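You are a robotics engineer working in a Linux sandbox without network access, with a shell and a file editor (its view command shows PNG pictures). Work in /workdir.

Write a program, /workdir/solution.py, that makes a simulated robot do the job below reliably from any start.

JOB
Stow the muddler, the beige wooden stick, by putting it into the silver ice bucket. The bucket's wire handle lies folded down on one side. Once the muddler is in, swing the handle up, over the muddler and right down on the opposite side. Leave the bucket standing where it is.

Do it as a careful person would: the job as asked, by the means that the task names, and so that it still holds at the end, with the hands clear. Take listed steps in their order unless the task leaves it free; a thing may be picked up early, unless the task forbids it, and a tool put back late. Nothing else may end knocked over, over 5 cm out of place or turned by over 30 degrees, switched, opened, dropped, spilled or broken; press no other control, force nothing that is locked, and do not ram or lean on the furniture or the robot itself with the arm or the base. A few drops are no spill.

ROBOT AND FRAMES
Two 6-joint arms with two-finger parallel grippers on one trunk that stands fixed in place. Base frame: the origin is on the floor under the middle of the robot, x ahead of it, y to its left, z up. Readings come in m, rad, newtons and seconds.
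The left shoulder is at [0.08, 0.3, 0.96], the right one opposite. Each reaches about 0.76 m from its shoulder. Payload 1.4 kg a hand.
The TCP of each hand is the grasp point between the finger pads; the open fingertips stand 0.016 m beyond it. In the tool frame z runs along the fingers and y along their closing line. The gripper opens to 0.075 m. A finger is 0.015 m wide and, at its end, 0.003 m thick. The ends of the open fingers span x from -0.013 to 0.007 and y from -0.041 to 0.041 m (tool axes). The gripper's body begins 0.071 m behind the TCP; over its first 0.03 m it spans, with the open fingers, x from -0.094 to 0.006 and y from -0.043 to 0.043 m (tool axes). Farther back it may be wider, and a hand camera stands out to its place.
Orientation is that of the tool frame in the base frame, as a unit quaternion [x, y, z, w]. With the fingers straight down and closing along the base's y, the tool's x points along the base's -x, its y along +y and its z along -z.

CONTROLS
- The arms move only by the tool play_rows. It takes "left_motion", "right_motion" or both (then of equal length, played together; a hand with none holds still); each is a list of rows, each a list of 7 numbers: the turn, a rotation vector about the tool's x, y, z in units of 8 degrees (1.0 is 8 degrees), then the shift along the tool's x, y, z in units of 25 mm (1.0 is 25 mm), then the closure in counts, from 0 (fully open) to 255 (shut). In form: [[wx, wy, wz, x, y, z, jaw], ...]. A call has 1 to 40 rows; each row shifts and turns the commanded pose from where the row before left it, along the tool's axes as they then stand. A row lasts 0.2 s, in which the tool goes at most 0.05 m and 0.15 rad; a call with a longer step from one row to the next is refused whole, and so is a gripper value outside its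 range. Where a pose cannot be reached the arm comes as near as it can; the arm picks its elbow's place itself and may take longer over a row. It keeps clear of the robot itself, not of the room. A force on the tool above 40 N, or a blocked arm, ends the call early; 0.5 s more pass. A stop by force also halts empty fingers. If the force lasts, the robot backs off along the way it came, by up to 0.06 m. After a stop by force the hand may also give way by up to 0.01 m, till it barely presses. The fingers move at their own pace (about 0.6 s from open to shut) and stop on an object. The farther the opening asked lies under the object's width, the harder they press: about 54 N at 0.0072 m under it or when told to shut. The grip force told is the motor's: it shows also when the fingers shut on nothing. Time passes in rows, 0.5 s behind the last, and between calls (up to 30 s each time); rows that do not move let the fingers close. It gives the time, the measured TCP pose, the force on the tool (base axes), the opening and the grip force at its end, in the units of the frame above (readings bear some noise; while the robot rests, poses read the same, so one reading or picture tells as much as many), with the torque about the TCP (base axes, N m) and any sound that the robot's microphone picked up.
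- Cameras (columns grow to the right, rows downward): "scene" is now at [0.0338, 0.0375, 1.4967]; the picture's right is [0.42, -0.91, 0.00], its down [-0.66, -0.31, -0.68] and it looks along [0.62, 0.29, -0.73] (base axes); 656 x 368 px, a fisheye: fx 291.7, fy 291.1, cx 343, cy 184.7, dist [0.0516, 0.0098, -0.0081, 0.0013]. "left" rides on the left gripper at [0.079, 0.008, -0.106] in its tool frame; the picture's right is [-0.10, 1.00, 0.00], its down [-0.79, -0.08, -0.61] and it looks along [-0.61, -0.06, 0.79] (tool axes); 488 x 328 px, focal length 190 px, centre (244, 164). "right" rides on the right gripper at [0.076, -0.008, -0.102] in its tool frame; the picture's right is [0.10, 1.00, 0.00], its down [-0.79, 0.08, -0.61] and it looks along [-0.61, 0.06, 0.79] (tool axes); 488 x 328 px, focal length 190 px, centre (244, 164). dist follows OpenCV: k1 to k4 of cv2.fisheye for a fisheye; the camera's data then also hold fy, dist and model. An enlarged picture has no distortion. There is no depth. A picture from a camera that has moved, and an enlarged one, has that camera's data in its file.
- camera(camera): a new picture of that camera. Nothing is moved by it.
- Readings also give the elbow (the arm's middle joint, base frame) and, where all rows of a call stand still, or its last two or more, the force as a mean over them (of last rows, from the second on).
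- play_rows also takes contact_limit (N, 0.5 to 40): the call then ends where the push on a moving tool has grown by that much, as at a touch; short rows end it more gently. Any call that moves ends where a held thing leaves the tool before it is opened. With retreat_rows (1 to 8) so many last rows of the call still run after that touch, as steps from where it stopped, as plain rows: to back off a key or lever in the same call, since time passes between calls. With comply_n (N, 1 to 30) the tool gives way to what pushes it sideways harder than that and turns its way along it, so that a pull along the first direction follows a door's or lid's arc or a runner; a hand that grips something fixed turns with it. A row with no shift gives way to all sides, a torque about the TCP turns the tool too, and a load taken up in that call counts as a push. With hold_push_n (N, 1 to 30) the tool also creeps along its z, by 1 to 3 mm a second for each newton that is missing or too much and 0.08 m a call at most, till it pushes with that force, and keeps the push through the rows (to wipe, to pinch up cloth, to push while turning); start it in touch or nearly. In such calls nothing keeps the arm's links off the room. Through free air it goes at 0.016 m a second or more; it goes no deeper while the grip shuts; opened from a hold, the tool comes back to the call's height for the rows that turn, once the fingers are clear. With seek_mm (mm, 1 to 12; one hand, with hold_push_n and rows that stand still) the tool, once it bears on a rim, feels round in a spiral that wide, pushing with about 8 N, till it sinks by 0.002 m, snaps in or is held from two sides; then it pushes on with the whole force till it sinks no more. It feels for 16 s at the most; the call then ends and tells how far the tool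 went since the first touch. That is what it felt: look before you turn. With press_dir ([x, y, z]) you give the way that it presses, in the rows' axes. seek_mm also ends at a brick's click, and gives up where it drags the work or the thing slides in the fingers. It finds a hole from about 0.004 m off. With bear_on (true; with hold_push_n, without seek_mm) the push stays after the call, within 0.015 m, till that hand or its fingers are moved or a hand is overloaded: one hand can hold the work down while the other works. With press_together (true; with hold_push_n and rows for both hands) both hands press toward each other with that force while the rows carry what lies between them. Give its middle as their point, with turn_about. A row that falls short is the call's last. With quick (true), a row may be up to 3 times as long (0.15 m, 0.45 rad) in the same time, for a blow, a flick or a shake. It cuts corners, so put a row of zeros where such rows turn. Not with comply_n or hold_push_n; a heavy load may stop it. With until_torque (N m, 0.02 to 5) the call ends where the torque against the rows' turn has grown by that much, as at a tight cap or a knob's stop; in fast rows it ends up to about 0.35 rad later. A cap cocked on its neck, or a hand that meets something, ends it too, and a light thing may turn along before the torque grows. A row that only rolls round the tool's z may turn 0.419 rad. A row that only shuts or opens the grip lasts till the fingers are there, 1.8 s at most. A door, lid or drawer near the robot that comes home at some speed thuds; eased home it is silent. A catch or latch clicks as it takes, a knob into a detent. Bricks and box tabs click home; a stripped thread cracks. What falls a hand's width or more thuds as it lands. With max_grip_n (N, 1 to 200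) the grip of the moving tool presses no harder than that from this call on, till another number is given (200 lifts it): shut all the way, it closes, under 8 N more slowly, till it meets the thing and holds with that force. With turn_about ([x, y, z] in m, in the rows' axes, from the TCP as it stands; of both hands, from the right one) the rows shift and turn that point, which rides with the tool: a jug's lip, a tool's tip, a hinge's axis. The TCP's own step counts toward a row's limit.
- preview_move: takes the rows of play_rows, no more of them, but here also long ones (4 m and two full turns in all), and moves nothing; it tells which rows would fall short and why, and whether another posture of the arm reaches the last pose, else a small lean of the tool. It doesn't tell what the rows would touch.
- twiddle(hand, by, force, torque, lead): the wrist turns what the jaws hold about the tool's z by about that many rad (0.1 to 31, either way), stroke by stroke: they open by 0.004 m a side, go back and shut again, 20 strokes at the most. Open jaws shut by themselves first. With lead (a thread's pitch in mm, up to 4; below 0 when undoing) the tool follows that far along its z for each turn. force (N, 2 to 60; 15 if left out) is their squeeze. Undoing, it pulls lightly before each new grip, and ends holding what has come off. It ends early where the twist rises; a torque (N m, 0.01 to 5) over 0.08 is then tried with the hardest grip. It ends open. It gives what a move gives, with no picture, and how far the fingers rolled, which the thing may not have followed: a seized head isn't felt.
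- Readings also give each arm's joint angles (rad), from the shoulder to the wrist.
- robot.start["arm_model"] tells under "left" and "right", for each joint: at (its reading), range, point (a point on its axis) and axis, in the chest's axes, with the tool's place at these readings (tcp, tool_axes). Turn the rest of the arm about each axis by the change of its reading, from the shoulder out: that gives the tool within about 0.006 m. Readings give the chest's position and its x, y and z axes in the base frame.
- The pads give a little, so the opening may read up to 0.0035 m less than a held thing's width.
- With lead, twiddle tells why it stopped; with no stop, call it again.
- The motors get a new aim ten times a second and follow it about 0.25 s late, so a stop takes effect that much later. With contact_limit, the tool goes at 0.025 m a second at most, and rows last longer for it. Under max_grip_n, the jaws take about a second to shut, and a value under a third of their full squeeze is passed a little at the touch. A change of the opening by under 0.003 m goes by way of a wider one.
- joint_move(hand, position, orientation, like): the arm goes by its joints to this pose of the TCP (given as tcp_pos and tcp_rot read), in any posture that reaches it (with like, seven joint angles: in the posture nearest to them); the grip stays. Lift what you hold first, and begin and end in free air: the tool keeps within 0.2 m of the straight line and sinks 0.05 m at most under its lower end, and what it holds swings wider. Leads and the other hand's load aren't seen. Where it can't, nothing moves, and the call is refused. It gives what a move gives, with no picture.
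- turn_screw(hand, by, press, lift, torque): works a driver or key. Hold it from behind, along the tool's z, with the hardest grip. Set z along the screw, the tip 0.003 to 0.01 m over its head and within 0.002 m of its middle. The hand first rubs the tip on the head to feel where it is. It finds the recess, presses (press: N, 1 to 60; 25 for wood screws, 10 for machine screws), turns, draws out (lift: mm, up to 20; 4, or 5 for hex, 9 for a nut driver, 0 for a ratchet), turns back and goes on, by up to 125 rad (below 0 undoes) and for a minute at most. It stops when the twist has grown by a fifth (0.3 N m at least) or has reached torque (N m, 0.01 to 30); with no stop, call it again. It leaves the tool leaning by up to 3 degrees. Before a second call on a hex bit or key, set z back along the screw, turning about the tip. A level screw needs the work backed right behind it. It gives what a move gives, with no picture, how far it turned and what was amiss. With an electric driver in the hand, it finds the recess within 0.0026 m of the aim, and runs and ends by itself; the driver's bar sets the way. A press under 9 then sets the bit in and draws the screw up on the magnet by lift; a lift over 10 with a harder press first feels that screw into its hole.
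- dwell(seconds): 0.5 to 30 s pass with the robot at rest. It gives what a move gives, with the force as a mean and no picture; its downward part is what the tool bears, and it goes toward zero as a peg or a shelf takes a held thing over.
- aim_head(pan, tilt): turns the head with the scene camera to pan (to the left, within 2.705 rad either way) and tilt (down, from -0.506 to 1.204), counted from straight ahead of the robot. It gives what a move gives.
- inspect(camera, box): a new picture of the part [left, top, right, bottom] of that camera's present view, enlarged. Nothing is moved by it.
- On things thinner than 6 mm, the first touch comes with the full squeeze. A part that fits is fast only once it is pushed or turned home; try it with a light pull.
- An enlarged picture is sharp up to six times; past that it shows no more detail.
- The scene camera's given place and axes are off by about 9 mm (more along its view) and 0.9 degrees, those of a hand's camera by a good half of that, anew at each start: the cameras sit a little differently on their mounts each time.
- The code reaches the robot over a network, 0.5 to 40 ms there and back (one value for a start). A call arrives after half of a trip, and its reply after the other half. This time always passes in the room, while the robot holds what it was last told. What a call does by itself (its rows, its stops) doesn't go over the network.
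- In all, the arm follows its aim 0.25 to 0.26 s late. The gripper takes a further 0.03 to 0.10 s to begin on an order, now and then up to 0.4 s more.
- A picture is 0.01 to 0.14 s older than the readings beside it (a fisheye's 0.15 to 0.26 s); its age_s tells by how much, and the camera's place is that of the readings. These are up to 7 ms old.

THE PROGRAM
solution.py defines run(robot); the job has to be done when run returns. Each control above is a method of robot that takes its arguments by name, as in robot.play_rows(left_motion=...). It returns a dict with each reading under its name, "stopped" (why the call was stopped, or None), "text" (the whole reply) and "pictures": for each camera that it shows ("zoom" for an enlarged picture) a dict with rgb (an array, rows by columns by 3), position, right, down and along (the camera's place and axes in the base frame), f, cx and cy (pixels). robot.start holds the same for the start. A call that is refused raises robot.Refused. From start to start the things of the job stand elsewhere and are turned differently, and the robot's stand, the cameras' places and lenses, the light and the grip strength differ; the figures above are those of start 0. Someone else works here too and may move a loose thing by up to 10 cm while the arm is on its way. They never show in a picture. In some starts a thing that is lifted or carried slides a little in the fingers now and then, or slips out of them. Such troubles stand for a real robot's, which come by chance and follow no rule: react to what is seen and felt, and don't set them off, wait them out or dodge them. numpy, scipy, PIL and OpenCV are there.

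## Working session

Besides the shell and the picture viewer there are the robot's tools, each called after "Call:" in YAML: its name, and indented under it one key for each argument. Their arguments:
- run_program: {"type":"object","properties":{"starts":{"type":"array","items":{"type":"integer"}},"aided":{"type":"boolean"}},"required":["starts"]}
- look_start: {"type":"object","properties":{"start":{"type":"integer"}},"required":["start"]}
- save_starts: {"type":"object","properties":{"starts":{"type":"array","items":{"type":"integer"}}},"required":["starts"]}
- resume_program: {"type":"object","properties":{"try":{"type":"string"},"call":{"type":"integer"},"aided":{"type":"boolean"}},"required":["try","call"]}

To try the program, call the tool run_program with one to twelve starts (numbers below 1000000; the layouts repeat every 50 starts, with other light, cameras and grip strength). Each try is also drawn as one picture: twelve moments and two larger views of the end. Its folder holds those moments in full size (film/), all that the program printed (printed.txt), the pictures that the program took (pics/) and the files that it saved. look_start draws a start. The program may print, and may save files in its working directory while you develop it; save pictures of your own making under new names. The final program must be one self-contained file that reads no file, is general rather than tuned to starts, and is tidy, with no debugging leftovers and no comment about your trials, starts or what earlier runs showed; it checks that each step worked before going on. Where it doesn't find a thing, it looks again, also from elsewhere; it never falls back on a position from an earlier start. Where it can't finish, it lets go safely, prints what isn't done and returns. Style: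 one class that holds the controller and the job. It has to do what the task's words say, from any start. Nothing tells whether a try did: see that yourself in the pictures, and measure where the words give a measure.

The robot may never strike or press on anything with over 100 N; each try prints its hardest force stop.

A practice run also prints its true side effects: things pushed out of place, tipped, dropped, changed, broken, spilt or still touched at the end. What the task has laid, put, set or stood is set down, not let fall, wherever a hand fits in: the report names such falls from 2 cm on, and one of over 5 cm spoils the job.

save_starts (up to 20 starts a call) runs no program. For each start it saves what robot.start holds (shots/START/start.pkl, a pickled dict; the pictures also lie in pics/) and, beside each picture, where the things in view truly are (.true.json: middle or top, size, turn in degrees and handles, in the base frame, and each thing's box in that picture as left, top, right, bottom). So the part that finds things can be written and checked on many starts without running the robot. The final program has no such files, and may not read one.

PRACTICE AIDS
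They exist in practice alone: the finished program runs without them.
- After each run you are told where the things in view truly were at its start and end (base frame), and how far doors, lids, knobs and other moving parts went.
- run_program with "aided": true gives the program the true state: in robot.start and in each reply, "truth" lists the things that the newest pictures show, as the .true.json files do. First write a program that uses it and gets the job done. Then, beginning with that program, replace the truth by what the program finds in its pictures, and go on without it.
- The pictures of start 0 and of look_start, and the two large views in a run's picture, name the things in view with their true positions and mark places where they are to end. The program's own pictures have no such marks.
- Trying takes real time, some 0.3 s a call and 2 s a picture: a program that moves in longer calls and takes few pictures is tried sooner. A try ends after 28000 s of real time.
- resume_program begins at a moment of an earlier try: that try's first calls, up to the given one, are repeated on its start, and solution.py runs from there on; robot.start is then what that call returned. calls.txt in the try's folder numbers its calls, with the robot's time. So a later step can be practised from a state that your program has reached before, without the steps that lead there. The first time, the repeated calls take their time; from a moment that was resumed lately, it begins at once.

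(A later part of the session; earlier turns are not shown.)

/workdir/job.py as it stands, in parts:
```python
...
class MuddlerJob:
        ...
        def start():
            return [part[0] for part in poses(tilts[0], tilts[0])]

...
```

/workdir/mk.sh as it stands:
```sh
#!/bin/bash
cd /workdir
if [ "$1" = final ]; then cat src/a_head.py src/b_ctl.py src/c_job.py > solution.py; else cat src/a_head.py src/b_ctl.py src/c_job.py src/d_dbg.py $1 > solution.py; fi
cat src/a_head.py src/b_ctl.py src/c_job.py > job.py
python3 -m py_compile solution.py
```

View /workdir/o.png

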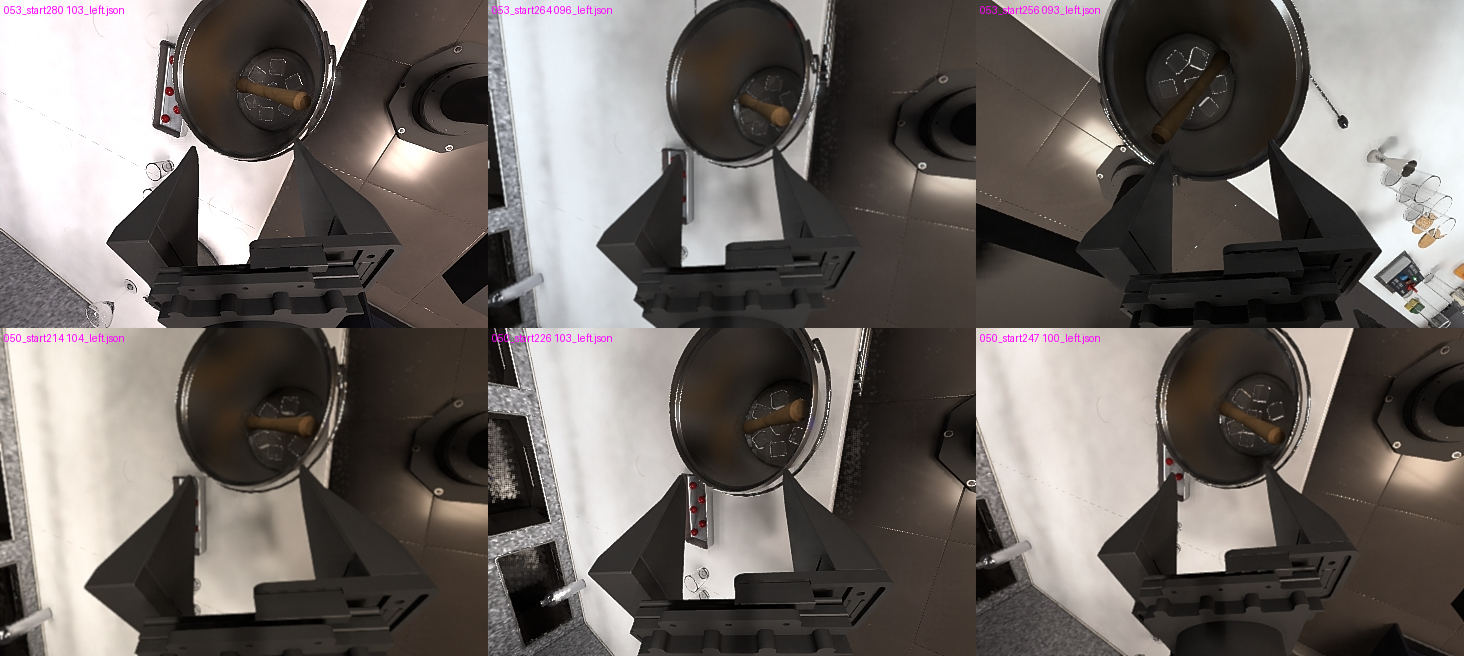

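View /workdir/runs/053_start280/film.png

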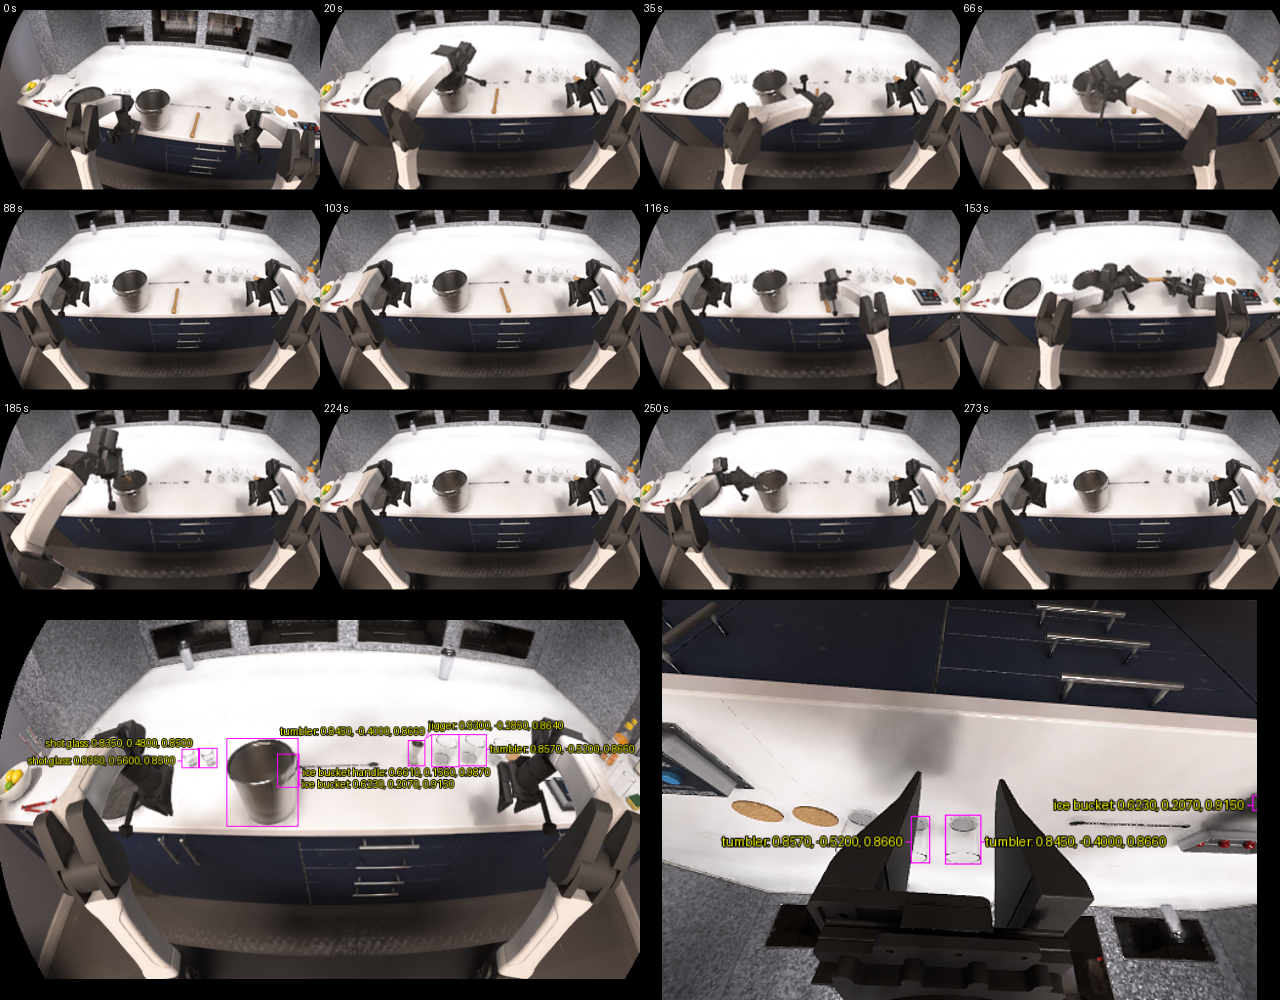

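Call:
run_program:
  starts: [300,305,309,313,317,321,324,328,331,335,339,344]

```text
start 300: the program ran to its end; ended at 264 s after 102 calls; force stops 0; side effects: none; picture: runs/054_start300/film.png
truly, at the start (base frame, m): muddler middle [0.555, -0.191, 0.834], turned 97.0 degrees; ice bucket middle [0.579, 0.13, 0.915], turned -50.0 degrees; ice bucket handle middle [0.53, 0.09, 0.987], turned to 93.0 degrees (shut 93.0, open -93.0); jigger middle [0.78, -0.285, 0.864], turned -90.0 degrees; top tool unit drawer middle [0.73, -0.172, 0.692], slid to 0.0 (shut 0.0, open 0.475); garnish dish middle [0.795, 0.28, 0.835], turned -88.0 degrees; tumbler middle [0.795, -0.4, 0.866], turned -90.0 degrees; shot glass middle [0.785, 0.48, 0.85], turned -90.0 degrees; bar spoon middle [0.755, -0.014, 0.824], turned -88.0 degrees
truly, at the end (base frame, m): muddler middle [0.577, 0.13, 0.901], turned 168.0 degrees; ice bucket middle [0.581, 0.134, 0.915], turned -49.0 degrees; ice bucket handle middle [0.628, 0.177, 0.987], turned to -93.0 degrees (shut 93.0, open -93.0); tumbler middle [0.795, -0.4, 0.866], turned -90.0 degrees; shot glass middle [0.785, 0.48, 0.85], turned -90.0 degrees; jigger middle [0.78, -0.285, 0.864], turned -90.0 degrees; cocktail cherry middle [0.779, 0.316, 0.833], turned -40.0 degrees; tumbler middle [0.807, -0.52, 0.866], turned -90.0 degrees; shot glass middle [0.785, 0.56, 0.85], turned -90.0 degrees; cocktail cherry middle [0.811, 0.35, 0.833], turned -90.0 degrees; garnish dish middle [0.795, 0.28, 0.835], turned -88.0 degrees; tumbler middle [0.795, -0.64, 0.866], turned -90.0 degrees
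truly, parts that move: ice bucket handle turns from 93 (shut) to -93 (open) degrees: 93 at the start, -93 to 93 on the way, -93 at the end; top tool unit drawer slides from 0 (shut) to 475 (open) mm: 0 at the start, 0 to 0 on the way, 0 at the end; second tool unit drawer slides from 0 (shut) to 475 (open) mm: 0 at the start, 0 to 0 on the way, 0 at the end; third tool unit drawer slides from 0 (shut) to 475 (open) mm: 0 at the start, 0 to 0 on the way, 0 at the end
Done: the muddler is in the bucket and the handle lies on the other side.

start 305: the program ran to its end; ended at 272 s after 105 calls; force stops 0; side effects: none; picture: runs/054_start305/film.png
truly, at the start (base frame, m): muddler middle [0.569, -0.284, 0.834], turned -140.0 degrees; ice bucket middle [0.572, 0.001, 0.915], turned -87.0 degrees; ice bucket handle middle [0.508, -0.001, 0.987], turned to 93.0 degrees (shut 93.0, open -93.0); garnish dish middle [0.795, 0.23, 0.835], turned -88.0 degrees; shot glass middle [0.785, 0.43, 0.85], turned -90.0 degrees; cocktail cherry middle [0.811, 0.3, 0.833], turned -90.0 degrees; shot glass middle [0.785, 0.51, 0.85], turned -90.0 degrees
truly, at the end (base frame, m): muddler middle [0.575, 0.006, 0.904], turned -56.0 degrees; ice bucket middle [0.577, 0.001, 0.915], turned -87.0 degrees; ice bucket handle middle [0.641, 0.006, 0.987], turned to -93.0 degrees (shut 93.0, open -93.0); shot glass middle [0.785, 0.43, 0.85], turned -90.0 degrees; shot glass middle [0.785, 0.51, 0.85], turned -90.0 degrees; tumbler middle [0.795, -0.45, 0.866], turned -90.0 degrees; jigger middle [0.78, -0.335, 0.864], turned -90.0 degrees; tumbler middle [0.807, -0.57, 0.866], turned -90.0 degrees; garnish dish middle [0.795, 0.23, 0.835], turned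 -88.0 degrees; cocktail cherry middle [0.779, 0.198, 0.833], turned 60.0 degrees; ice cube middle [0.575, 0.044, 0.836], turned 100.0 degrees; ice cube middle [0.539, 0.021, 0.836], turned 160.0 degrees
truly, parts that move: ice bucket handle turns from 93 (shut) to -93 (open) degrees: 93 at the start, -93 to 93 on the way, -93 at the end; top tool unit drawer slides from 0 (shut) to 475 (open) mm: 0 at the start, 0 to 0 on the way, 0 at the end; second tool unit drawer slides from 0 (shut) to 475 (open) mm: 0 at the start, 0 to 0 on the way, 0 at the end
Done: the muddler is in the bucket and the handle lies on the other side.

start 309: the program ran to its end; ended at 260 s after 97 calls; force stops 0; side effects: none; picture: runs/054_start309/film.png
truly, at the start (base frame, m): muddler middle [0.559, -0.264, 0.834], turned -110.0 degrees; ice bucket middle [0.584, 0.076, 0.915], turned -45.0 degrees; ice bucket handle middle [0.538, 0.031, 0.987], turned to 93.0 degrees (shut 93.0, open -93.0); jigger middle [0.78, -0.235, 0.864], turned -90.0 degrees; tumbler middle [0.795, -0.35, 0.866], turned -90.0 degrees; garnish dish middle [0.795, 0.33, 0.835], turned -88.0 degrees; top tool unit drawer middle [0.73, -0.122, 0.692], slid to 0.0 (shut 0.0, open 0.475); bar spoon middle [0.755, -0.043, 0.824], turned -88.0 degrees; tumbler middle [0.807, -0.47, 0.866], turned -90.0 degrees
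truly, at the end (base frame, m): muddler middle [0.583, 0.079, 0.904], turned -11.0 degrees; ice bucket middle [0.589, 0.081, 0.915], turned -44.0 degrees; ice bucket handle middle [0.632, 0.128, 0.987], turned to -93.0 degrees (shut 93.0, open -93.0); ice cube middle [0.559, 0.113, 0.836], turned 143.0 degrees; tumbler middle [0.795, -0.35, 0.866], turned -90.0 degrees; cocktail cherry middle [0.779, 0.366, 0.833], turned -40.0 degrees; ice cube middle [0.601, 0.125, 0.836], turned 83.0 degrees; tumbler middle [0.807, -0.47, 0.866], turned -90.0 degrees; shot glass middle [0.785, 0.53, 0.85], turned -90.0 degrees; cocktail cherry middle [0.779, 0.298, 0.833], turned 60.0 degrees; jigger middle [0.78, -0.235, 0.864], turned -90.0 degrees; garnish dish middle [0.795, 0.33, 0.835], turned -88.0 degrees; cocktail cherry middle [0.811, 0.4, 0.833], turned -90.0 degrees; tumbler middle [0.795, -0.59, 0.866], turned -90.0 degrees; ice cube middle [0.549, 0.07, 0.836], turned -157.0 degrees; ice cube middle [0.628, 0.103, 0.836], turned 20.0 degrees
truly, parts that move: ice bucket handle turns from 93 (shut) to -93 (open) degrees: 93 at the start, -93 to 93 on the way, -93 at the end; top tool unit drawer slides from 0 (shut) to 475 (open) mm: 0 at the start, 0 to 0 on the way, 0 at the end; second tool unit drawer slides from 0 (shut) to 475 (open) mm: 0 at the start, 0 to 0 on the way, 0 at the end
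Done: the muddler is in the bucket and the handle lies on the other side.

start 313: the program ran to its end; ended at 286 s after 100 calls; force stops 0; side effects: none; picture: runs/054_start313/film.png
truly, at the start (base frame, m): muddler middle [0.693, -0.204, 0.834], turned 116.0 degrees; ice bucket middle [0.615, 0.057, 0.915], turned -110.0 degrees; ice bucket handle middle [0.555, 0.079, 0.987], turned to 93.0 degrees (shut 93.0, open -93.0); jigger middle [0.83, -0.285, 0.864], turned -90.0 degrees; top tool unit drawer middle [0.78, -0.172, 0.692], slid to 0.0 (shut 0.0, open 0.475)
truly, at the end (base frame, m): ice bucket middle [0.621, 0.055, 0.915], turned -110.0 degrees; ice bucket handle middle [0.682, 0.034, 0.987], turned to -93.0 degrees (shut 93.0, open -93.0); shot glass middle [0.835, 0.48, 0.85], turned -90.0 degrees; tumbler middle [0.845, -0.4, 0.866], turned -90.0 degrees; shot glass middle [0.835, 0.56, 0.85], turned -90.0 degrees; jigger middle [0.83, -0.285, 0.864], turned -90.0 degrees; cocktail cherry middle [0.829, 0.248, 0.833], turned 60.0 degrees; garnish dish middle [0.845, 0.28, 0.835], turned -88.0 degrees; tumbler middle [0.857, -0.52, 0.866], turned -90.0 degrees
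truly, parts that move: ice bucket handle turns from 93 (shut) to -93 (open) degrees: 93 at the start, -93 to 93 on the way, -93 at the end; top tool unit drawer slides from 0 (shut) to 475 (open) mm: 0 at the start, 0 to 0 on the way, 0 at the end; second tool unit drawer slides from 0 (shut) to 475 (open) mm: 0 at the start, 0 to 0 on the way, 0 at the end; third tool unit drawer slides from 0 (shut) to 475 (open) mm: 0 at the start, 0 to 0 on the way, 0 at the end
Done: the muddler is in the bucket and the handle lies on the other side.

start 317: the program ran to its end; ended at 347 s after 137 calls; force stops 0; side effects: none; picture: runs/054_start317/film.png
truly, at the start (base frame, m): muddler middle [0.625, -0.199, 0.834], turned 128.0 degrees; ice bucket middle [0.617, 0.126, 0.915], turned -79.0 degrees; ice bucket handle middle [0.554, 0.115, 0.987], turned to 93.0 degrees (shut 93.0, open -93.0); top tool unit drawer middle [0.78, -0.222, 0.692], slid to 0.0 (shut 0.0, open 0.475); jigger middle [0.83, -0.335, 0.864], turned -90.0 degrees
truly, at the end (base frame, m): ice bucket middle [0.62, 0.127, 0.915], turned -79.0 degrees; ice bucket handle middle [0.683, 0.141, 0.987], turned to -93.0 degrees (shut 93.0, open -93.0); jigger middle [0.83, -0.335, 0.864], turned -90.0 degrees; shot glass middle [0.835, 0.43, 0.85], turned -90.0 degrees; tumbler middle [0.845, -0.45, 0.866], turned -90.0 degrees; shot glass middle [0.835, 0.51, 0.85], turned -90.0 degrees
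truly, parts that move: ice bucket handle turns from 93 (shut) to -93 (open) degrees: 93 at the start, -93 to 93 on the way, -93 at the end; top tool unit drawer slides from 0 (shut) to 475 (open) mm: 0 at the start, 0 to 0 on the way, 0 at the end; second tool unit drawer slides from 0 (shut) to 475 (open) mm: 0 at the start, 0 to 0 on the way, 0 at the end; third tool unit drawer slides from 0 (shut) to 475 (open) mm: 0 at the start, 0 to 0 on the way, 0 at the end
Done: the muddler is in the bucket and the handle lies on the other side.

start 321: the program ran to its end; ended at 260 s after 97 calls; force stops 0; side effects: none; picture: runs/054_start321/film.png
truly, at the start (base frame, m): muddler middle [0.661, -0.119, 0.834], turned 118.0 degrees; ice bucket middle [0.563, 0.196, 0.915], turned -14.0 degrees; ice bucket handle middle [0.547, 0.134, 0.987], turned to 93.0 degrees (shut 93.0, open -93.0); tumbler middle [0.795, -0.3, 0.866], turned -90.0 degrees; jigger middle [0.78, -0.185, 0.864], turned -90.0 degrees; tumbler middle [0.807, -0.42, 0.866], turned -90.0 degrees; top tool unit drawer middle [0.73, -0.072, 0.692], slid to 0.0 (shut 0.0, open 0.475)
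truly, at the end (base frame, m): ice bucket middle [0.566, 0.201, 0.915], turned -16.0 degrees; ice bucket handle middle [0.582, 0.263, 0.987], turned to -93.0 degrees (shut 93.0, open -93.0); cocktail cherry middle [0.779, 0.416, 0.833], turned -40.0 degrees; garnish dish middle [0.795, 0.38, 0.835], turned -88.0 degrees; tumbler middle [0.807, -0.42, 0.866], turned -90.0 degrees; cocktail cherry middle [0.811, 0.45, 0.833], turned -90.0 degrees; tumbler middle [0.795, -0.54, 0.866], turned -90.0 degrees; cocktail cherry middle [0.811, 0.382, 0.833], turned 10.0 degrees; shot glass middle [0.785, 0.58, 0.85], turned -90.0 degrees; tumbler middle [0.795, -0.3, 0.866], turned -90.0 degrees; soda button middle [0.615, -0.79, 0.861], slid to -0.0 (shut 0.0, open 0.004); shot glass middle [0.785, 0.66, 0.85], turned -90.0 degrees
truly, parts that move: ice bucket handle turns from 93 (shut) to -93 (open) degrees: 93 at the start, -93 to 93 on the way, -93 at the end; top tool unit drawer slides from 0 (shut) to 475 (open) mm: 0 at the start, 0 to 0 on the way, 0 at the end; soda button slides from 0 (shut) to 4 (open) mm: -0 at the start, -0 to -0 on the way, -0 at the end; second tool unit drawer slides from 0 (shut) to 475 (open) mm: 0 at the start, 0 to 0 on the way, 0 at the end; third tool unit drawer slides from 0 (shut) to 475 (open) mm: 0 at the start, 0 to 0 on the way, 0 at the end
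Done: the muddler is in the bucket and the handle lies on the other side.

start 324: the program ran to its end; ended at 250 s after 99 calls; force stops 0; side effects: none; picture: runs/054_start324/film.png
truly, at the start (base frame, m): muddler middle [0.622, -0.088, 0.834], turned -113.0 degrees; ice bucket middle [0.568, 0.146, 0.915], turned -167.0 degrees; ice bucket handle middle [0.555, 0.208, 0.987], turned to 93.0 degrees (shut 93.0, open -93.0); jigger middle [0.78, -0.285, 0.864], turned -90.0 degrees; garnish dish middle [0.795, 0.28, 0.835], turned -88.0 degrees; top tool unit drawer middle [0.73, -0.172, 0.692], slid to 0.0 (shut 0.0, open 0.475); tumbler middle [0.795, -0.4, 0.866], turned -90.0 degrees; cocktail cherry middle [0.811, 0.282, 0.833], turned 10.0 degrees; shot glass middle [0.785, 0.48, 0.85], turned -90.0 degrees
truly, at the end (base frame, m): muddler middle [0.565, 0.15, 0.904], turned -22.0 degrees; ice bucket middle [0.568, 0.142, 0.915], turned -168.0 degrees; ice bucket handle middle [0.583, 0.08, 0.987], turned to -93.0 degrees (shut 93.0, open -93.0); tumbler middle [0.795, -0.4, 0.866], turned -90.0 degrees; shot glass middle [0.785, 0.48, 0.85], turned -90.0 degrees; jigger middle [0.78, -0.285, 0.864], turned -90.0 degrees; cocktail cherry middle [0.779, 0.316, 0.833], turned -40.0 degrees; shot glass middle [0.785, 0.56, 0.85], turned -90.0 degrees; tumbler middle [0.807, -0.52, 0.866], turned -90.0 degrees; cocktail cherry middle [0.811, 0.35, 0.833], turned -90.0 degrees; garnish dish middle [0.795, 0.28, 0.835], turned -88.0 degrees; cocktail cherry middle [0.811, 0.282, 0.833], turned 10.0 degrees; tumbler middle [0.795, -0.64, 0.866], turned -90.0 degrees
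truly, parts that move: ice bucket handle turns from 93 (shut) to -93 (open) degrees: 93 at the start, -93 to 93 on the way, -93 at the end; top tool unit drawer slides from 0 (shut) to 475 (open) mm: 0 at the start, 0 to 0 on the way, 0 at the end; second tool unit drawer slides from 0 (shut) to 475 (open) mm: 0 at the start, 0 to 0 on the way, 0 at the end; third tool unit drawer slides from 0 (shut) to 475 (open) mm: 0 at the start, 0 to 0 on the way, 0 at the end
Done: the muddler is in the bucket and the handle lies on the other side.

start 328: the program ran to its end; ended at 280 s after 105 calls; force stops 0; side effects: none; picture: runs/054_start328/film.png
truly, at the start (base frame, m): muddler middle [0.553, -0.093, 0.833], turned -10.0 degrees; ice bucket middle [0.607, 0.062, 0.915], turned -88.0 degrees; ice bucket handle middle [0.543, 0.061, 0.987], turned to 93.0 degrees (shut 93.0, open -93.0); jigger middle [0.78, -0.285, 0.864], turned -90.0 degrees; garnish dish middle [0.795, 0.28, 0.835], turned -88.0 degrees; top tool unit drawer middle [0.73, -0.172, 0.692], slid to 0.0 (shut 0.0, open 0.475); tumbler middle [0.795, -0.4, 0.866], turned -90.0 degrees; shot glass middle [0.785, 0.48, 0.85], turned -90.0 degrees
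truly, at the end (base frame, m): muddler middle [0.609, 0.06, 0.903], turned -175.0 degrees; ice bucket middle [0.61, 0.062, 0.915], turned -88.0 degrees; ice bucket handle middle [0.674, 0.065, 0.987], turned to -93.0 degrees (shut 93.0, open -93.0); shot glass middle [0.785, 0.48, 0.85], turned -90.0 degrees; tumbler middle [0.795, -0.4, 0.866], turned -90.0 degrees; jigger middle [0.78, -0.285, 0.864], turned -90.0 degrees; shot glass middle [0.785, 0.56, 0.85], turned -90.0 degrees; tumbler middle [0.807, -0.52, 0.866], turned -90.0 degrees; cocktail cherry middle [0.779, 0.248, 0.833], turned 60.0 degrees; garnish dish middle [0.795, 0.28, 0.835], turned -88.0 degrees; cocktail cherry middle [0.811, 0.282, 0.833], turned 10.0 degrees; tumbler middle [0.795, -0.64, 0.866], turned -90.0 degrees
truly, parts that move: ice bucket handle turns from 93 (shut) to -93 (open) degrees: 93 at the start, -93 to 93 on the way, -93 at the end; top tool unit drawer slides from 0 (shut) to 475 (open) mm: 0 at the start, 0 to 0 on the way, 0 at the end; second tool unit drawer slides from 0 (shut) to 475 (open) mm: 0 at the start, 0 to 0 on the way, 0 at the end
Done: the muddler is in the bucket and the handle lies on the other side.

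start 331: the program ran to its end; ended at 287 s after 120 calls; force stops 0; side effects: muddler is still touched; picture: runs/054_start331/film.png
truly, at the start (base frame, m): muddler middle [0.732, -0.173, 0.834], turned -108.0 degrees; ice bucket middle [0.652, 0.087, 0.915], turned 62.0 degrees; top tool unit drawer middle [0.78, -0.222, 0.692], slid to 0.0 (shut 0.0, open 0.475); jigger middle [0.83, -0.335, 0.864], turned -90.0 degrees
truly, at the end (base frame, m): muddler middle [0.592, -0.089, 1.029], turned -83.0 degrees; ice bucket middle [0.652, 0.087, 0.915], turned 62.0 degrees; ice bucket handle middle [0.708, 0.056, 0.987], turned to 93.0 degrees (shut 93.0, open -93.0); bar spoon middle [0.843, -0.09, 0.824], turned -88.0 degrees; jigger middle [0.83, -0.335, 0.864], turned -90.0 degrees; top tool unit drawer middle [0.78, -0.222, 0.692], slid to 0.0 (shut 0.0, open 0.475)
truly, parts that move: top tool unit drawer slides from 0 (shut) to 475 (open) mm: 0 at the start, 0 to 0 on the way, 0 at the end; ice bucket handle turns from 93 (shut) to -93 (open) degrees: 93 at the start, 93 to 93 on the way, 93 at the end; second tool unit drawer slides from 0 (shut) to 475 (open) mm: 0 at the start, 0 to 0 on the way, 0 at the end; third tool unit drawer slides from 0 (shut) to 475 (open) mm: 0 at the start, 0 to 0 on the way, 0 at the end
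Not done: the muddler is not in the bucket; the handle is not swung over (no free way for the right arm).

start 335: the program ran to its end; ended at 266 s after 100 calls; force stops 0; side effects: none; picture: runs/054_start335/film.png
truly, at the start (base frame, m): muddler middle [0.688, -0.207, 0.834], turned -116.0 degrees; ice bucket middle [0.626, 0.175, 0.915], turned -72.0 degrees; ice bucket handle middle [0.565, 0.157, 0.987], turned to 93.0 degrees (shut 93.0, open -93.0); jigger middle [0.83, -0.285, 0.864], turned -90.0 degrees; top tool unit drawer middle [0.78, -0.172, 0.692], slid to 0.0 (shut 0.0, open 0.475)
truly, at the end (base frame, m): muddler middle [0.622, 0.177, 0.904], turned -37.0 degrees; ice bucket middle [0.628, 0.176, 0.915], turned -72.0 degrees; ice bucket handle middle [0.689, 0.196, 0.987], turned to -93.0 degrees (shut 93.0, open -93.0); tumbler middle [0.845, -0.4, 0.866], turned -90.0 degrees; jigger middle [0.83, -0.285, 0.864], turned -90.0 degrees; shot glass middle [0.835, 0.48, 0.85], turned -90.0 degrees; shot glass middle [0.835, 0.56, 0.85], turned -90.0 degrees; tumbler middle [0.857, -0.52, 0.866], turned -90.0 degrees
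truly, parts that move: ice bucket handle turns from 93 (shut) to -93 (open) degrees: 93 at the start, -93 to 93 on the way, -93 at the end; top tool unit drawer slides from 0 (shut) to 475 (open) mm: 0 at the start, 0 to 0 on the way, 0 at the end; second tool unit drawer slides from 0 (shut) to 475 (open) mm: 0 at the start, 0 to 0 on the way, 0 at the end; third tool unit drawer slides from 0 (shut) to 475 (open) mm: 0 at the start, 0 to 0 on the way, 0 at the end
Done: the muddler is in the bucket and the handle lies on the other side.

start 339: the program ran to its end; ended at 271 s after 101 calls; force stops 0; side effects: none; picture: runs/054_start339/film.png
truly, at the start (base frame, m): muddler middle [0.668, -0.23, 0.834], turned -117.0 degrees; ice bucket middle [0.555, 0.083, 0.915], turned -90.0 degrees; ice bucket handle middle [0.491, 0.084, 0.987], turned to 93.0 degrees (shut 93.0, open -93.0); jigger middle [0.78, -0.285, 0.864], turned -90.0 degrees; garnish dish middle [0.795, 0.28, 0.835], turned -88.0 degrees; top tool unit drawer middle [0.73, -0.172, 0.692], slid to 0.0 (shut 0.0, open 0.475); tumbler middle [0.795, -0.4, 0.866], turned -90.0 degrees; shot glass middle [0.785, 0.48, 0.85], turned -90.0 degrees
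truly, at the end (base frame, m): muddler middle [0.552, 0.079, 0.904], turned 8.0 degrees; ice bucket middle [0.557, 0.083, 0.915], turned -90.0 degrees; ice bucket handle middle [0.621, 0.085, 0.987], turned to -93.0 degrees (shut 93.0, open -93.0); tumbler middle [0.795, -0.4, 0.866], turned -90.0 degrees; shot glass middle [0.785, 0.48, 0.85], turned -90.0 degrees; jigger middle [0.78, -0.285, 0.864], turned -90.0 degrees; cocktail cherry middle [0.779, 0.316, 0.833], turned -40.0 degrees; tumbler middle [0.807, -0.52, 0.866], turned -90.0 degrees; shot glass middle [0.785, 0.56, 0.85], turned -90.0 degrees; cocktail cherry middle [0.811, 0.35, 0.833], turned -90.0 degrees; cocktail cherry middle [0.779, 0.248, 0.833], turned 60.0 degrees; garnish dish middle [0.795, 0.28, 0.835], turned -88.0 degrees; tumbler middle [0.795, -0.64, 0.866], turned -90.0 degrees; cocktail cherry middle [0.811, 0.282, 0.833], turned 10.0 degrees
truly, parts that move: ice bucket handle turns from 93 (shut) to -93 (open) degrees: 93 at the start, -93 to 93 on the way, -93 at the end; top tool unit drawer slides from 0 (shut) to 475 (open) mm: 0 at the start, 0 to 0 on the way, 0 at the end; second tool unit drawer slides from 0 (shut) to 475 (open) mm: 0 at the start, 0 to 0 on the way, 0 at the end; third tool unit drawer slides from 0 (shut) to 475 (open) mm: 0 at the start, 0 to 0 on the way, 0 at the end
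Done: the muddler is in the bucket and the handle lies on the other side.

start 344: the program ran to its end; ended at 278 s after 101 calls; force stops 0; side effects: none; picture: runs/054_start344/film.png
truly, at the start (base frame, m): muddler middle [0.565, -0.278, 0.834], turned 42.0 degrees; ice bucket middle [0.582, -0.009, 0.915], turned -145.0 degrees; ice bucket handle middle [0.546, 0.044, 0.987], turned to 93.0 degrees (shut 93.0, open -93.0); cocktail cherry middle [0.779, 0.316, 0.833], turned -40.0 degrees; cocktail cherry middle [0.779, 0.248, 0.833], turned 60.0 degrees; garnish dish middle [0.795, 0.28, 0.835], turned -88.0 degrees; cocktail cherry middle [0.811, 0.282, 0.833], turned 10.0 degrees; cocktail cherry middle [0.811, 0.35, 0.833], turned -90.0 degrees; cocktail cherry middle [0.811, 0.214, 0.833], turned 110.0 degrees; shot glass middle [0.785, 0.48, 0.85], turned -90.0 degrees
truly, at the end (base frame, m): muddler middle [0.581, -0.011, 0.902], turned 124.0 degrees; ice bucket middle [0.584, -0.012, 0.915], turned -145.0 degrees; ice bucket handle middle [0.621, -0.064, 0.987], turned to -93.0 degrees (shut 93.0, open -93.0); tumbler middle [0.795, -0.4, 0.866], turned -90.0 degrees; shot glass middle [0.785, 0.48, 0.85], turned -90.0 degrees; jigger middle [0.78, -0.285, 0.864], turned -90.0 degrees; tumbler middle [0.807, -0.52, 0.866], turned -90.0 degrees; shot glass middle [0.785, 0.56, 0.85], turned -90.0 degrees; garnish dish middle [0.795, 0.28, 0.835], turned -88.0 degrees; tumbler middle [0.795, -0.64, 0.866], turned -90.0 degrees
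truly, parts that move: ice bucket handle turns from 93 (shut) to -93 (open) degrees: 93 at the start, -93 to 93 on the way, -93 at the end; top tool unit drawer slides from 0 (shut) to 475 (open) mm: 0 at the start, 0 to 0 on the way, 0 at the end; second tool unit drawer slides from 0 (shut) to 475 (open) mm: 0 at the start, 0 to 0 on the way, 0 at the end
Done: the muddler is in the bucket and the handle lies on the other side.
```

View /workdir/runs/054_start331/film.png

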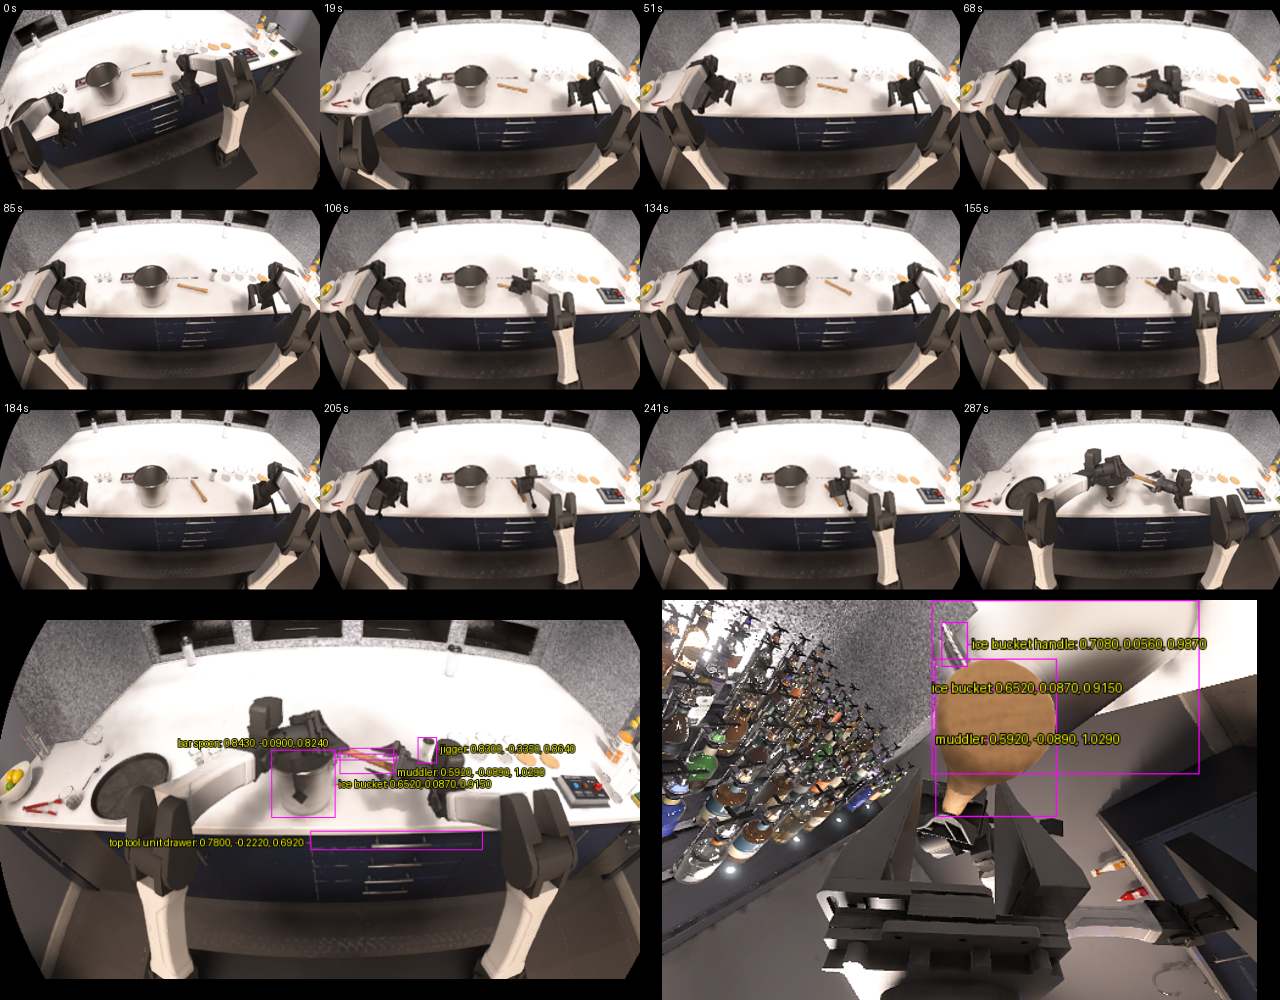

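```bash
cd /workdir; awk 'NR>=27{printf "%s:%s:%s ", $1,$2,substr($4,1,4)} END{print ""}' runs/054_start331/calls.txt; ls runs/054_start331/pics | grep png | tr '\n' ' '; ./mk.sh
```

```text
27:83.6:play 28:84.6:aim_ 29:84.6:came 30:84.7:insp 31:86.3:play 32:93.2:play 33:93.2:came 34:94.7:play 35:97.7:play 36:97.7:came 37:100.2:play 38:100.2:came 39:103.8:play 40:103.8:came 41:105.8:play 42:110.0:play 43:111.7:play 44:115.8:play 45:115.8:came 46:123.8:play 47:125.0:play 48:125.7:join 49:126.8:play 50:133.8:play 51:134.5:join 52:135.5:aim_ 53:135.6:came 54:135.6:insp 55:137.2:play 56:142.0:play 57:142.0:came 58:145.8:play 59:145.8:came 60:149.2:play 61:149.2:came 62:151.7:play 63:155.4:play 64:157.1:play 65:160.2:play 66:160.3:came 67:173.2:play 68:174.4:play 69:175.1:join 70:176.2:play 71:182.0:play 72:182.7:join 73:183.8:aim_ 74:183.8:came 75:183.8:insp 76:185.6:play 77:190.1:play 78:190.1:came 79:194.0:play 80:194.1:came 81:197.5:play 82:197.5:came 83:199.4:play 84:203.3:play 85:205.1:play 86:208.4:play 87:208.4:came 88:218.0:play 89:219.2:play 90:219.9:join 91:221.0:play 92:225.8:play 93:226.5:join 94:227.5:aim_ 95:227.6:came 96:227.6:insp 97:229.2:play 98:233.8:play 99:233.8:came 100:237.2:play 101:237.2:came 102:240.6:play 103:240.6:came 104:242.3:play 105:246.0:play 106:247.7:play 107:251.7:play 108:251.7:came 109:266.9:play 110:267.9:play 111:267.9:came 112:269.2:play 113:277.1:play 114:277.2:came 115:279.7:play 116:279.7:came 117:282.5:play 118:282.5:came 119:284.6:play 120:286.8:play 
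000_left.png 000_right.png 000_scene.png 002_left.png 003_zoom.png 006_right.png 007_zoom.png 009_scene.png 010_zoom.png 012_left.png 015_left.png 021_left.png 027_right.png 031_right.png 034_right.png 038_scene.png 039_zoom.png 043_right.png 046_right.png 049_right.png 051_right.png 058_right.png 068_scene.png 069_zoom.png 072_right.png 075_right.png 077_right.png 083_right.png 093_scene.png 094_zoom.png 097_right.png 100_right.png 102_right.png 108_right.png 117_scene.png 118_zoom.png 121_right.png 123_right.png 126_right.png 131_right.png 135_right.png 138_left.png 140_left.png 143_left.png 
```

Call:
run_program:
  starts: [331]
  aided: true

```text
start 331: the program ran to its end; ended at 288 s after 114 calls; force stops 0; side effects: none; picture: runs/055_start331/film.png
truly, at the start (base frame, m): muddler middle [0.732, -0.173, 0.834], turned -108.0 degrees; ice bucket middle [0.652, 0.087, 0.915], turned 62.0 degrees; top tool unit drawer middle [0.78, -0.222, 0.692], slid to 0.0 (shut 0.0, open 0.475); jigger middle [0.83, -0.335, 0.864], turned -90.0 degrees
truly, at the end (base frame, m): ice bucket middle [0.651, 0.088, 0.915], turned 62.0 degrees; ice bucket handle middle [0.594, 0.118, 0.987], turned to -93.0 degrees (shut 93.0, open -93.0); shot glass middle [0.835, 0.43, 0.85], turned -90.0 degrees; shot glass middle [0.835, 0.51, 0.85], turned -90.0 degrees; jigger middle [0.83, -0.335, 0.864], turned -90.0 degrees; tumbler middle [0.845, -0.45, 0.866], turned -90.0 degrees; cocktail cherry middle [0.829, 0.266, 0.833], turned -40.0 degrees
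truly, parts that move: top tool unit drawer slides from 0 (shut) to 475 (open) mm: 0 at the start, 0 to 0 on the way, 0 at the end; ice bucket handle turns from 93 (shut) to -93 (open) degrees: 93 at the start, -93 to 93 on the way, -93 at the end; second tool unit drawer slides from 0 (shut) to 475 (open) mm: 0 at the start, 0 to 0 on the way, 0 at the end; third tool unit drawer slides from 0 (shut) to 475 (open) mm: 0 at the start, 0 to 0 on the way, 0 at the end
Done: the muddler is in the bucket and the handle lies on the other side.
```

```bash
cd /workdir; awk '/> stow/{f=1} f' runs/055_start331/log.txt | grep -v "follow\|grip\|draw_back" | cut -c1-210 | head -50
```

```text
 > stow () call 26 t 80.9
   - find_muddler #29 ([ 0.7259 -0.17    0.833 ], [0.2755 0.9613 0.    ]) ('true', ([0.732, -0.173, 0.834], -108.0, 0), [0.62, 0.94]) 0.5s
   - plan_pick #29 (inf, None)  0.0s
   - plan_pick #29 (2.9362, (1, -0.0200, -0.8727, -0.5236))  0.0s
   > pick (right, ([ 0.7259 -0.17    0.833 ], [0.2755 0.9613 0.    ])) call 29 t 81.9
     - plan_pick #29 (2.9362, (1, -0.0200, -0.8727, -0.5236))  0.0s
     - sight_lying #32 ([ 0.7476 -0.1484  0.8331], [0.2911 0.9567 0.    ]) ('true', ([0.732, -0.173, 0.834], -108.0, 0), [1.0, 0.6]) 0.6s
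     - plan_pick #32 (3.9354, (1, -0.0400, -0.8727, -0.6109))  0.0s
     - sight_lying #35 ([ 0.7486 -0.1481  0.8323], [0.291  0.9567 0.    ]) ('true', ([0.732, -0.173, 0.834], -108.0, 0), [1.0, 0.6]) 0.4s
     - sight_lying #37 ([ 0.7459 -0.1591  0.8362], [ 0.2993  0.9542 -0.    ]) ('true', ([0.732, -0.173, 0.834], -108.0, 0), [0.98, 0.6]) 0.5s
     - sight_lying #39 ([ 0.7462 -0.1591  0.8362], [ 0.3004  0.9538 -0.    ]) ('true', ([0.732, -0.173, 0.834], -108.0, 0), [1.0, 0.57]) 0.4s
     - sight_stick #44 ([ 0.724  -0.1502  0.8674], [0.3051 0.9523 0.0026]) ('true', ([0.712, -0.167, 0.862], -109.0, 36), [0.98]) 0.3s
     - check_hold #44 None ([-0.0193 -0.001   0.032 ], [-0.7519 -0.0075  0.6592]) 0.3s
   < pick #44   5.7s
   - plan_entry #44 (inf, None)  0.1s
   - plan_entry #44 (20.1279, (-0.4538, 0.0000, 0.7854, 0.5585))  0.1s
   - plan_entry #44 (15.1572, (-0.4538, 0.0000, 0.7854, 0.5236))  0.1s
   - plan_entry #44 (3.5939, (-0.4538, 0.0000, 0.7854, 0.4538))  0.1s
   - plan_entry #44 (2.0859, (-0.4538, 0.0000, 0.6109, 0.4189))  0.1s
   - plan_entry #44 (1.2940, (-0.4538, 0.0000, 0.6109, 0.3840))  0.2s
   - plan_entry #44 (2.3056, (-0.4538, 0.0000, 0.6109, 0.3840))  0.2s
   - plan_entry #44 (5.8590, (-0.4538, 0.0000, 0.6109, 0.3840))  0.2s
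   - best_slant #44 0.5236  1.0s
   > hand_over (right, 0.5236) call 44 t 115.8
     - plan_handover #44 ([ 0.1426  0.4617  1.4024  0.0729  0.9269 -1.2465], 1, -1.0827)  3.9s
     - sight_stick #46 ([ 0.6189 -0.0757  1.0932], [-0.193   0.9376  0.2891]) ('true', ([0.612, -0.09, 1.089], -80.0, 25), [1.0]) 0.3s
     - check_hold #46 None ([-0.0189 -0.0012  0.0324], [-0.749  -0.0057  0.6625]) 0.3s
     - sight_stick #49 ([ 0.6135 -0.0824  1.0881], [-0.2072  0.9451  0.2526]) ('true', ([0.611, -0.089, 1.089], -80.0, 25), [0.9]) 0.3s
     - sight_stick #51 ([ 0.6131 -0.0826  1.0879], [-0.1972  0.9456  0.2586]) ('true', ([0.611, -0.089, 1.089], -80.0, 25), [0.87]) 0.2s
     - sight_stick #53 ([ 0.6137 -0.0832  1.0882], [-0.1802  0.9469  0.2662]) ('true', ([0.611, -0.089, 1.089], -80.0, 25), [0.85]) 0.3s
     - sight_stick #58 ([ 0.6144 -0.0873  1.0857], [-0.1993  0.9478  0.2488]) ('true', ([0.611, -0.09, 1.088], -80.0, 25), [0.99]) 0.3s
     - check_hold #58 None ([ 0.0419 -0.0006  0.0734], [-0.4954  0.0091 -0.8686]) 0.3s
   < hand_over #58   9.5s
   - plan_entry #58 (1.0474, (-0.4538, 0.0000, 0.6109, 0.3840))  0.2s
   > put_in (left) call 58 t 158.3
     - plan_entry #58 (1.0474, (-0.4538, 0.0000, 0.6109, 0.3840))  0.1s
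     - sight_stick #60 ([0.5754 0.1373 1.1297], [-0.4903  0.2356  0.8391]) ('true', ([0.569, 0.129, 1.131], -26.0, 68), [1.0]) 0.2s
     - check_hold #60 None ([ 0.0399 -0.0006  0.0729], [-0.5186  0.0079 -0.855 ]) 0.2s
     - sight_bucket #61 arr(180,) ('B [0.6551 0.0976] true ([0.652, 0.087, 0.915], -28.0, 0, 93.0) side -26 bias (array([ 1.6,  0.5,  0.2,  0.4, -1.6, -3.1]),)', [0.78, 0.78]) 0.2s
     - sight_stick #63 ([0.6173 0.1166 1.0529], [-0.4662  0.2267  0.8551]) ('true', ([0.614, 0.112, 1.054], -25.0, 70), [0.97]) 0.3s
     - check_hold #63 None ([ 0.0408 -0.0007  0.072 ], [-0.5048  0.0075 -0.8632]) 0.3s
     - sight_bucket #64 arr(180,) ('B [0.6555 0.0961] true ([0.652, 0.087, 0.915], -28.0, 0, 93.0) side -26 bias (array([ 1.8,  0.5, -0. ,  0.6, -1.6, -3.1]),)', [0.88]) 0.1s
     - sight_bucket #66 arr(180,) ('B [0.6555 0.0955] true ([0.652, 0.087, 0.915], -28.0, 0, 93.0) side -26 bias (array([ 1.9,  0.5, -0.1,  0.6, -1.7, -3.2]),)', [0.81, 0.78]) 0.2s
     - let_go #69 None (None, array([0.6488, 0.1   , 0.998 ])) 0.0s
   < put_in #70   2.8s
   > look_inside (left) call 70 t 187.1
     - sight_bucket #74 arr(180,) ('B [0.6562 0.0953] true ([0.652, 0.087, 0.915], -28.0, 0, 93.0) side -26 bias (array([ 1.9,  0.6, -0.1,  0.9, -1.6, -3.2]),)', [0.84, 0.83]) 0.2s
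   < look_inside #75 True  1.9s
 < stow #75   21.8s
 > fold_over () call 75 t 199.7
```

```bash
cd /workdir; sed -n '52,58p' runs/055_start331/calls.txt | tr '\n' ';'; cat > solution.py <<'E'
def run(robot):
    print(robot.start["stopped"]); print(robot.start["text"][:1100])
E
```

```text
52 142.3 s play_rows;53 142.3 s camera;54 144.5 s play_rows;55 146.0 s play_rows;56 148.3 s play_rows;57 158.3 s play_rows;58 158.3 s camera;
```

Call:
resume_program:
  try: "054_start331"
  call: 120

```text
start 331: the program ran to its end; ended at 286 s after 0 calls; force stops 0; side effects: muddler is still touched; picture: runs/056_start331/film.png
truly, at the start (base frame, m): muddler middle [0.732, -0.173, 0.834], turned -108.0 degrees; ice bucket middle [0.652, 0.087, 0.915], turned 62.0 degrees; top tool unit drawer middle [0.78, -0.222, 0.692], slid to 0.0 (shut 0.0, open 0.475); jigger middle [0.83, -0.335, 0.864], turned -90.0 degrees
truly, at the end (base frame, m): muddler middle [0.59, -0.074, 1.04], turned -82.0 degrees; ice bucket middle [0.652, 0.087, 0.915], turned 62.0 degrees; ice bucket handle middle [0.708, 0.056, 0.987], turned to 93.0 degrees (shut 93.0, open -93.0); bar spoon middle [0.843, -0.09, 0.824], turned -88.0 degrees; jigger middle [0.83, -0.335, 0.864], turned -90.0 degrees; top tool unit drawer middle [0.78, -0.222, 0.692], slid to 0.0 (shut 0.0, open 0.475)
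truly, parts that move: top tool unit drawer slides from 0 (shut) to 475 (open) mm: 0 at the start, 0 to 0 on the way, 0 at the end; second tool unit drawer slides from 0 (shut) to 475 (open) mm: 0 at the start, 0 to 0 on the way, 0 at the end; third tool unit drawer slides from 0 (shut) to 475 (open) mm: 0 at the start, 0 to 0 on the way, 0 at the end; ice bucket handle turns from 93 (shut) to -93 (open) degrees: 93 at the start, 93 to 93 on the way, 93 at the end
None
t: 285.9
left_tcp_pos: [0.5793, -0.0275, 1.0742]
left_tcp_rot: [0.178, 0.734, -0.481, 0.445]
left_force: [-5.2, 1.7, -0.8]
left_mean force: [-4.34, 2.35, 0.1]
left_torque: [-0.03, -0.09, -0.01]
left_finger_gap: 0.0196
left_gripper_force: 51.7
left_joint angles: [0.365, 0.613, 0.0, 1.309, -0.166, 0.883, 0.468]
left_elbow: [0.2202, 0.2408, 1.1757]
right_tcp_pos: [0.6045, -0.1022, 1.0131]
right_tcp_rot: [-0.564, 0.448, 0.136, 0.68]
right_force: [1.0, 0.4, -0.1]
right_mean force: [0.18, -0.11, -0.03]
right_torque: [0.0, 0.0, 0.03]
right_finger_gap: 0.0479
right_gripper_force: 0.0
right_joint angles: [0.143, 0.546, 0.0, 1.796, -0.707, 0.618, -0.756]
right_elbow: [0.2138, -0.278, 1.1864]
right joints allow a turn about the tool's z of: [2.793, -1.222]
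chest position: [0.0, -0.0, 0.9601]
chest axes: [[1.0, 0.0, 0.0], [0.0, 1.0, 0.0], [0.0, 0.0, 1.0]]
head pan, tilt: [0.002, 0.85]
```

Call:
resume_program:
  try: "054_start331"
  call: 46

```text
start 331: the program ran to its end; ended at 124 s after 0 calls; force stops 0; side effects: muddler was dropped, not set down; muddler was let fall 10 cm into its place; picture: runs/057_start331/film.png
truly, at the start (base frame, m): muddler middle [0.732, -0.173, 0.834], turned -108.0 degrees; ice bucket middle [0.652, 0.087, 0.915], turned 62.0 degrees; top tool unit drawer middle [0.78, -0.222, 0.692], slid to 0.0 (shut 0.0, open 0.475); jigger middle [0.83, -0.335, 0.864], turned -90.0 degrees
truly, at the end (base frame, m): muddler middle [0.741, -0.199, 0.832], turned -130.0 degrees; ice bucket middle [0.652, 0.087, 0.915], turned 62.0 degrees; ice bucket handle middle [0.708, 0.056, 0.987], turned to 93.0 degrees (shut 93.0, open -93.0); bar spoon middle [0.843, -0.09, 0.824], turned -88.0 degrees; jigger middle [0.83, -0.335, 0.864], turned -90.0 degrees; top tool unit drawer middle [0.78, -0.222, 0.692], slid to 0.0 (shut 0.0, open 0.475); shot glass middle [0.835, 0.43, 0.85], turned -90.0 degrees; cocktail cherry middle [0.829, 0.198, 0.833], turned 60.0 degrees; shot glass middle [0.835, 0.51, 0.85], turned -90.0 degrees
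truly, parts that move: top tool unit drawer slides from 0 (shut) to 475 (open) mm: 0 at the start, 0 to 0 on the way, 0 at the end; second tool unit drawer slides from 0 (shut) to 475 (open) mm: 0 at the start, 0 to 0 on the way, 0 at the end; third tool unit drawer slides from 0 (shut) to 475 (open) mm: 0 at the start, 0 to 0 on the way, 0 at the end; ice bucket handle turns from 93 (shut) to -93 (open) degrees: 93 at the start, 93 to 93 on the way, 93 at the end
stopped in row 14 (right hand): the held thing left the tool; the commanded pose is now the measured one
t: 123.8
left_tcp_pos: [0.4406, 0.4371, 1.0086]
left_tcp_rot: [0.019, 0.983, 0.023, 0.182]
left_force: [-0.5, -0.7, -0.9]
left_torque: [0.0, 0.02, 0.01]
left_finger_gap: 0.0749
left_gripper_force: 0.0
left_joint angles: [-0.342, 0.346, 0.0, 1.304, 1.133, 1.487, -0.365]
left_elbow: [0.1618, 0.3368, 1.2067]
right_tcp_pos: [0.7023, -0.1664, 1.006]
right_tcp_rot: [0.626, -0.582, 0.054, -0.517]
right_force: [-0.9, -0.6, 0.7]
right_torque: [0.0, 0.05, 0.04]
right_finger_gap: 0.0
right_gripper_force: 40.3
right_joint angles: [0.136, 0.787, 0.0, 1.028, 0.311, 1.061, -1.22]
right_elbow: [0.2656, -0.2711, 1.1457]
right joints allow a turn about the tool's z of: [1.396, -0.698]
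chest position: [0.0, -0.0, 0.9601]
chest axes: [[1.0, 0.0, 0.0], [0.0, 1.0, 0.0], [0.0, 0.0, 1.0]]
head pan, tilt: [0.002, 0.85]
stopped in row 14 (right hand): the held thing left the tool; the commanded pose is now the measured one
```

```bash
cd /workdir; cp final_v7.py solution.py
```

```text
(no output)
```

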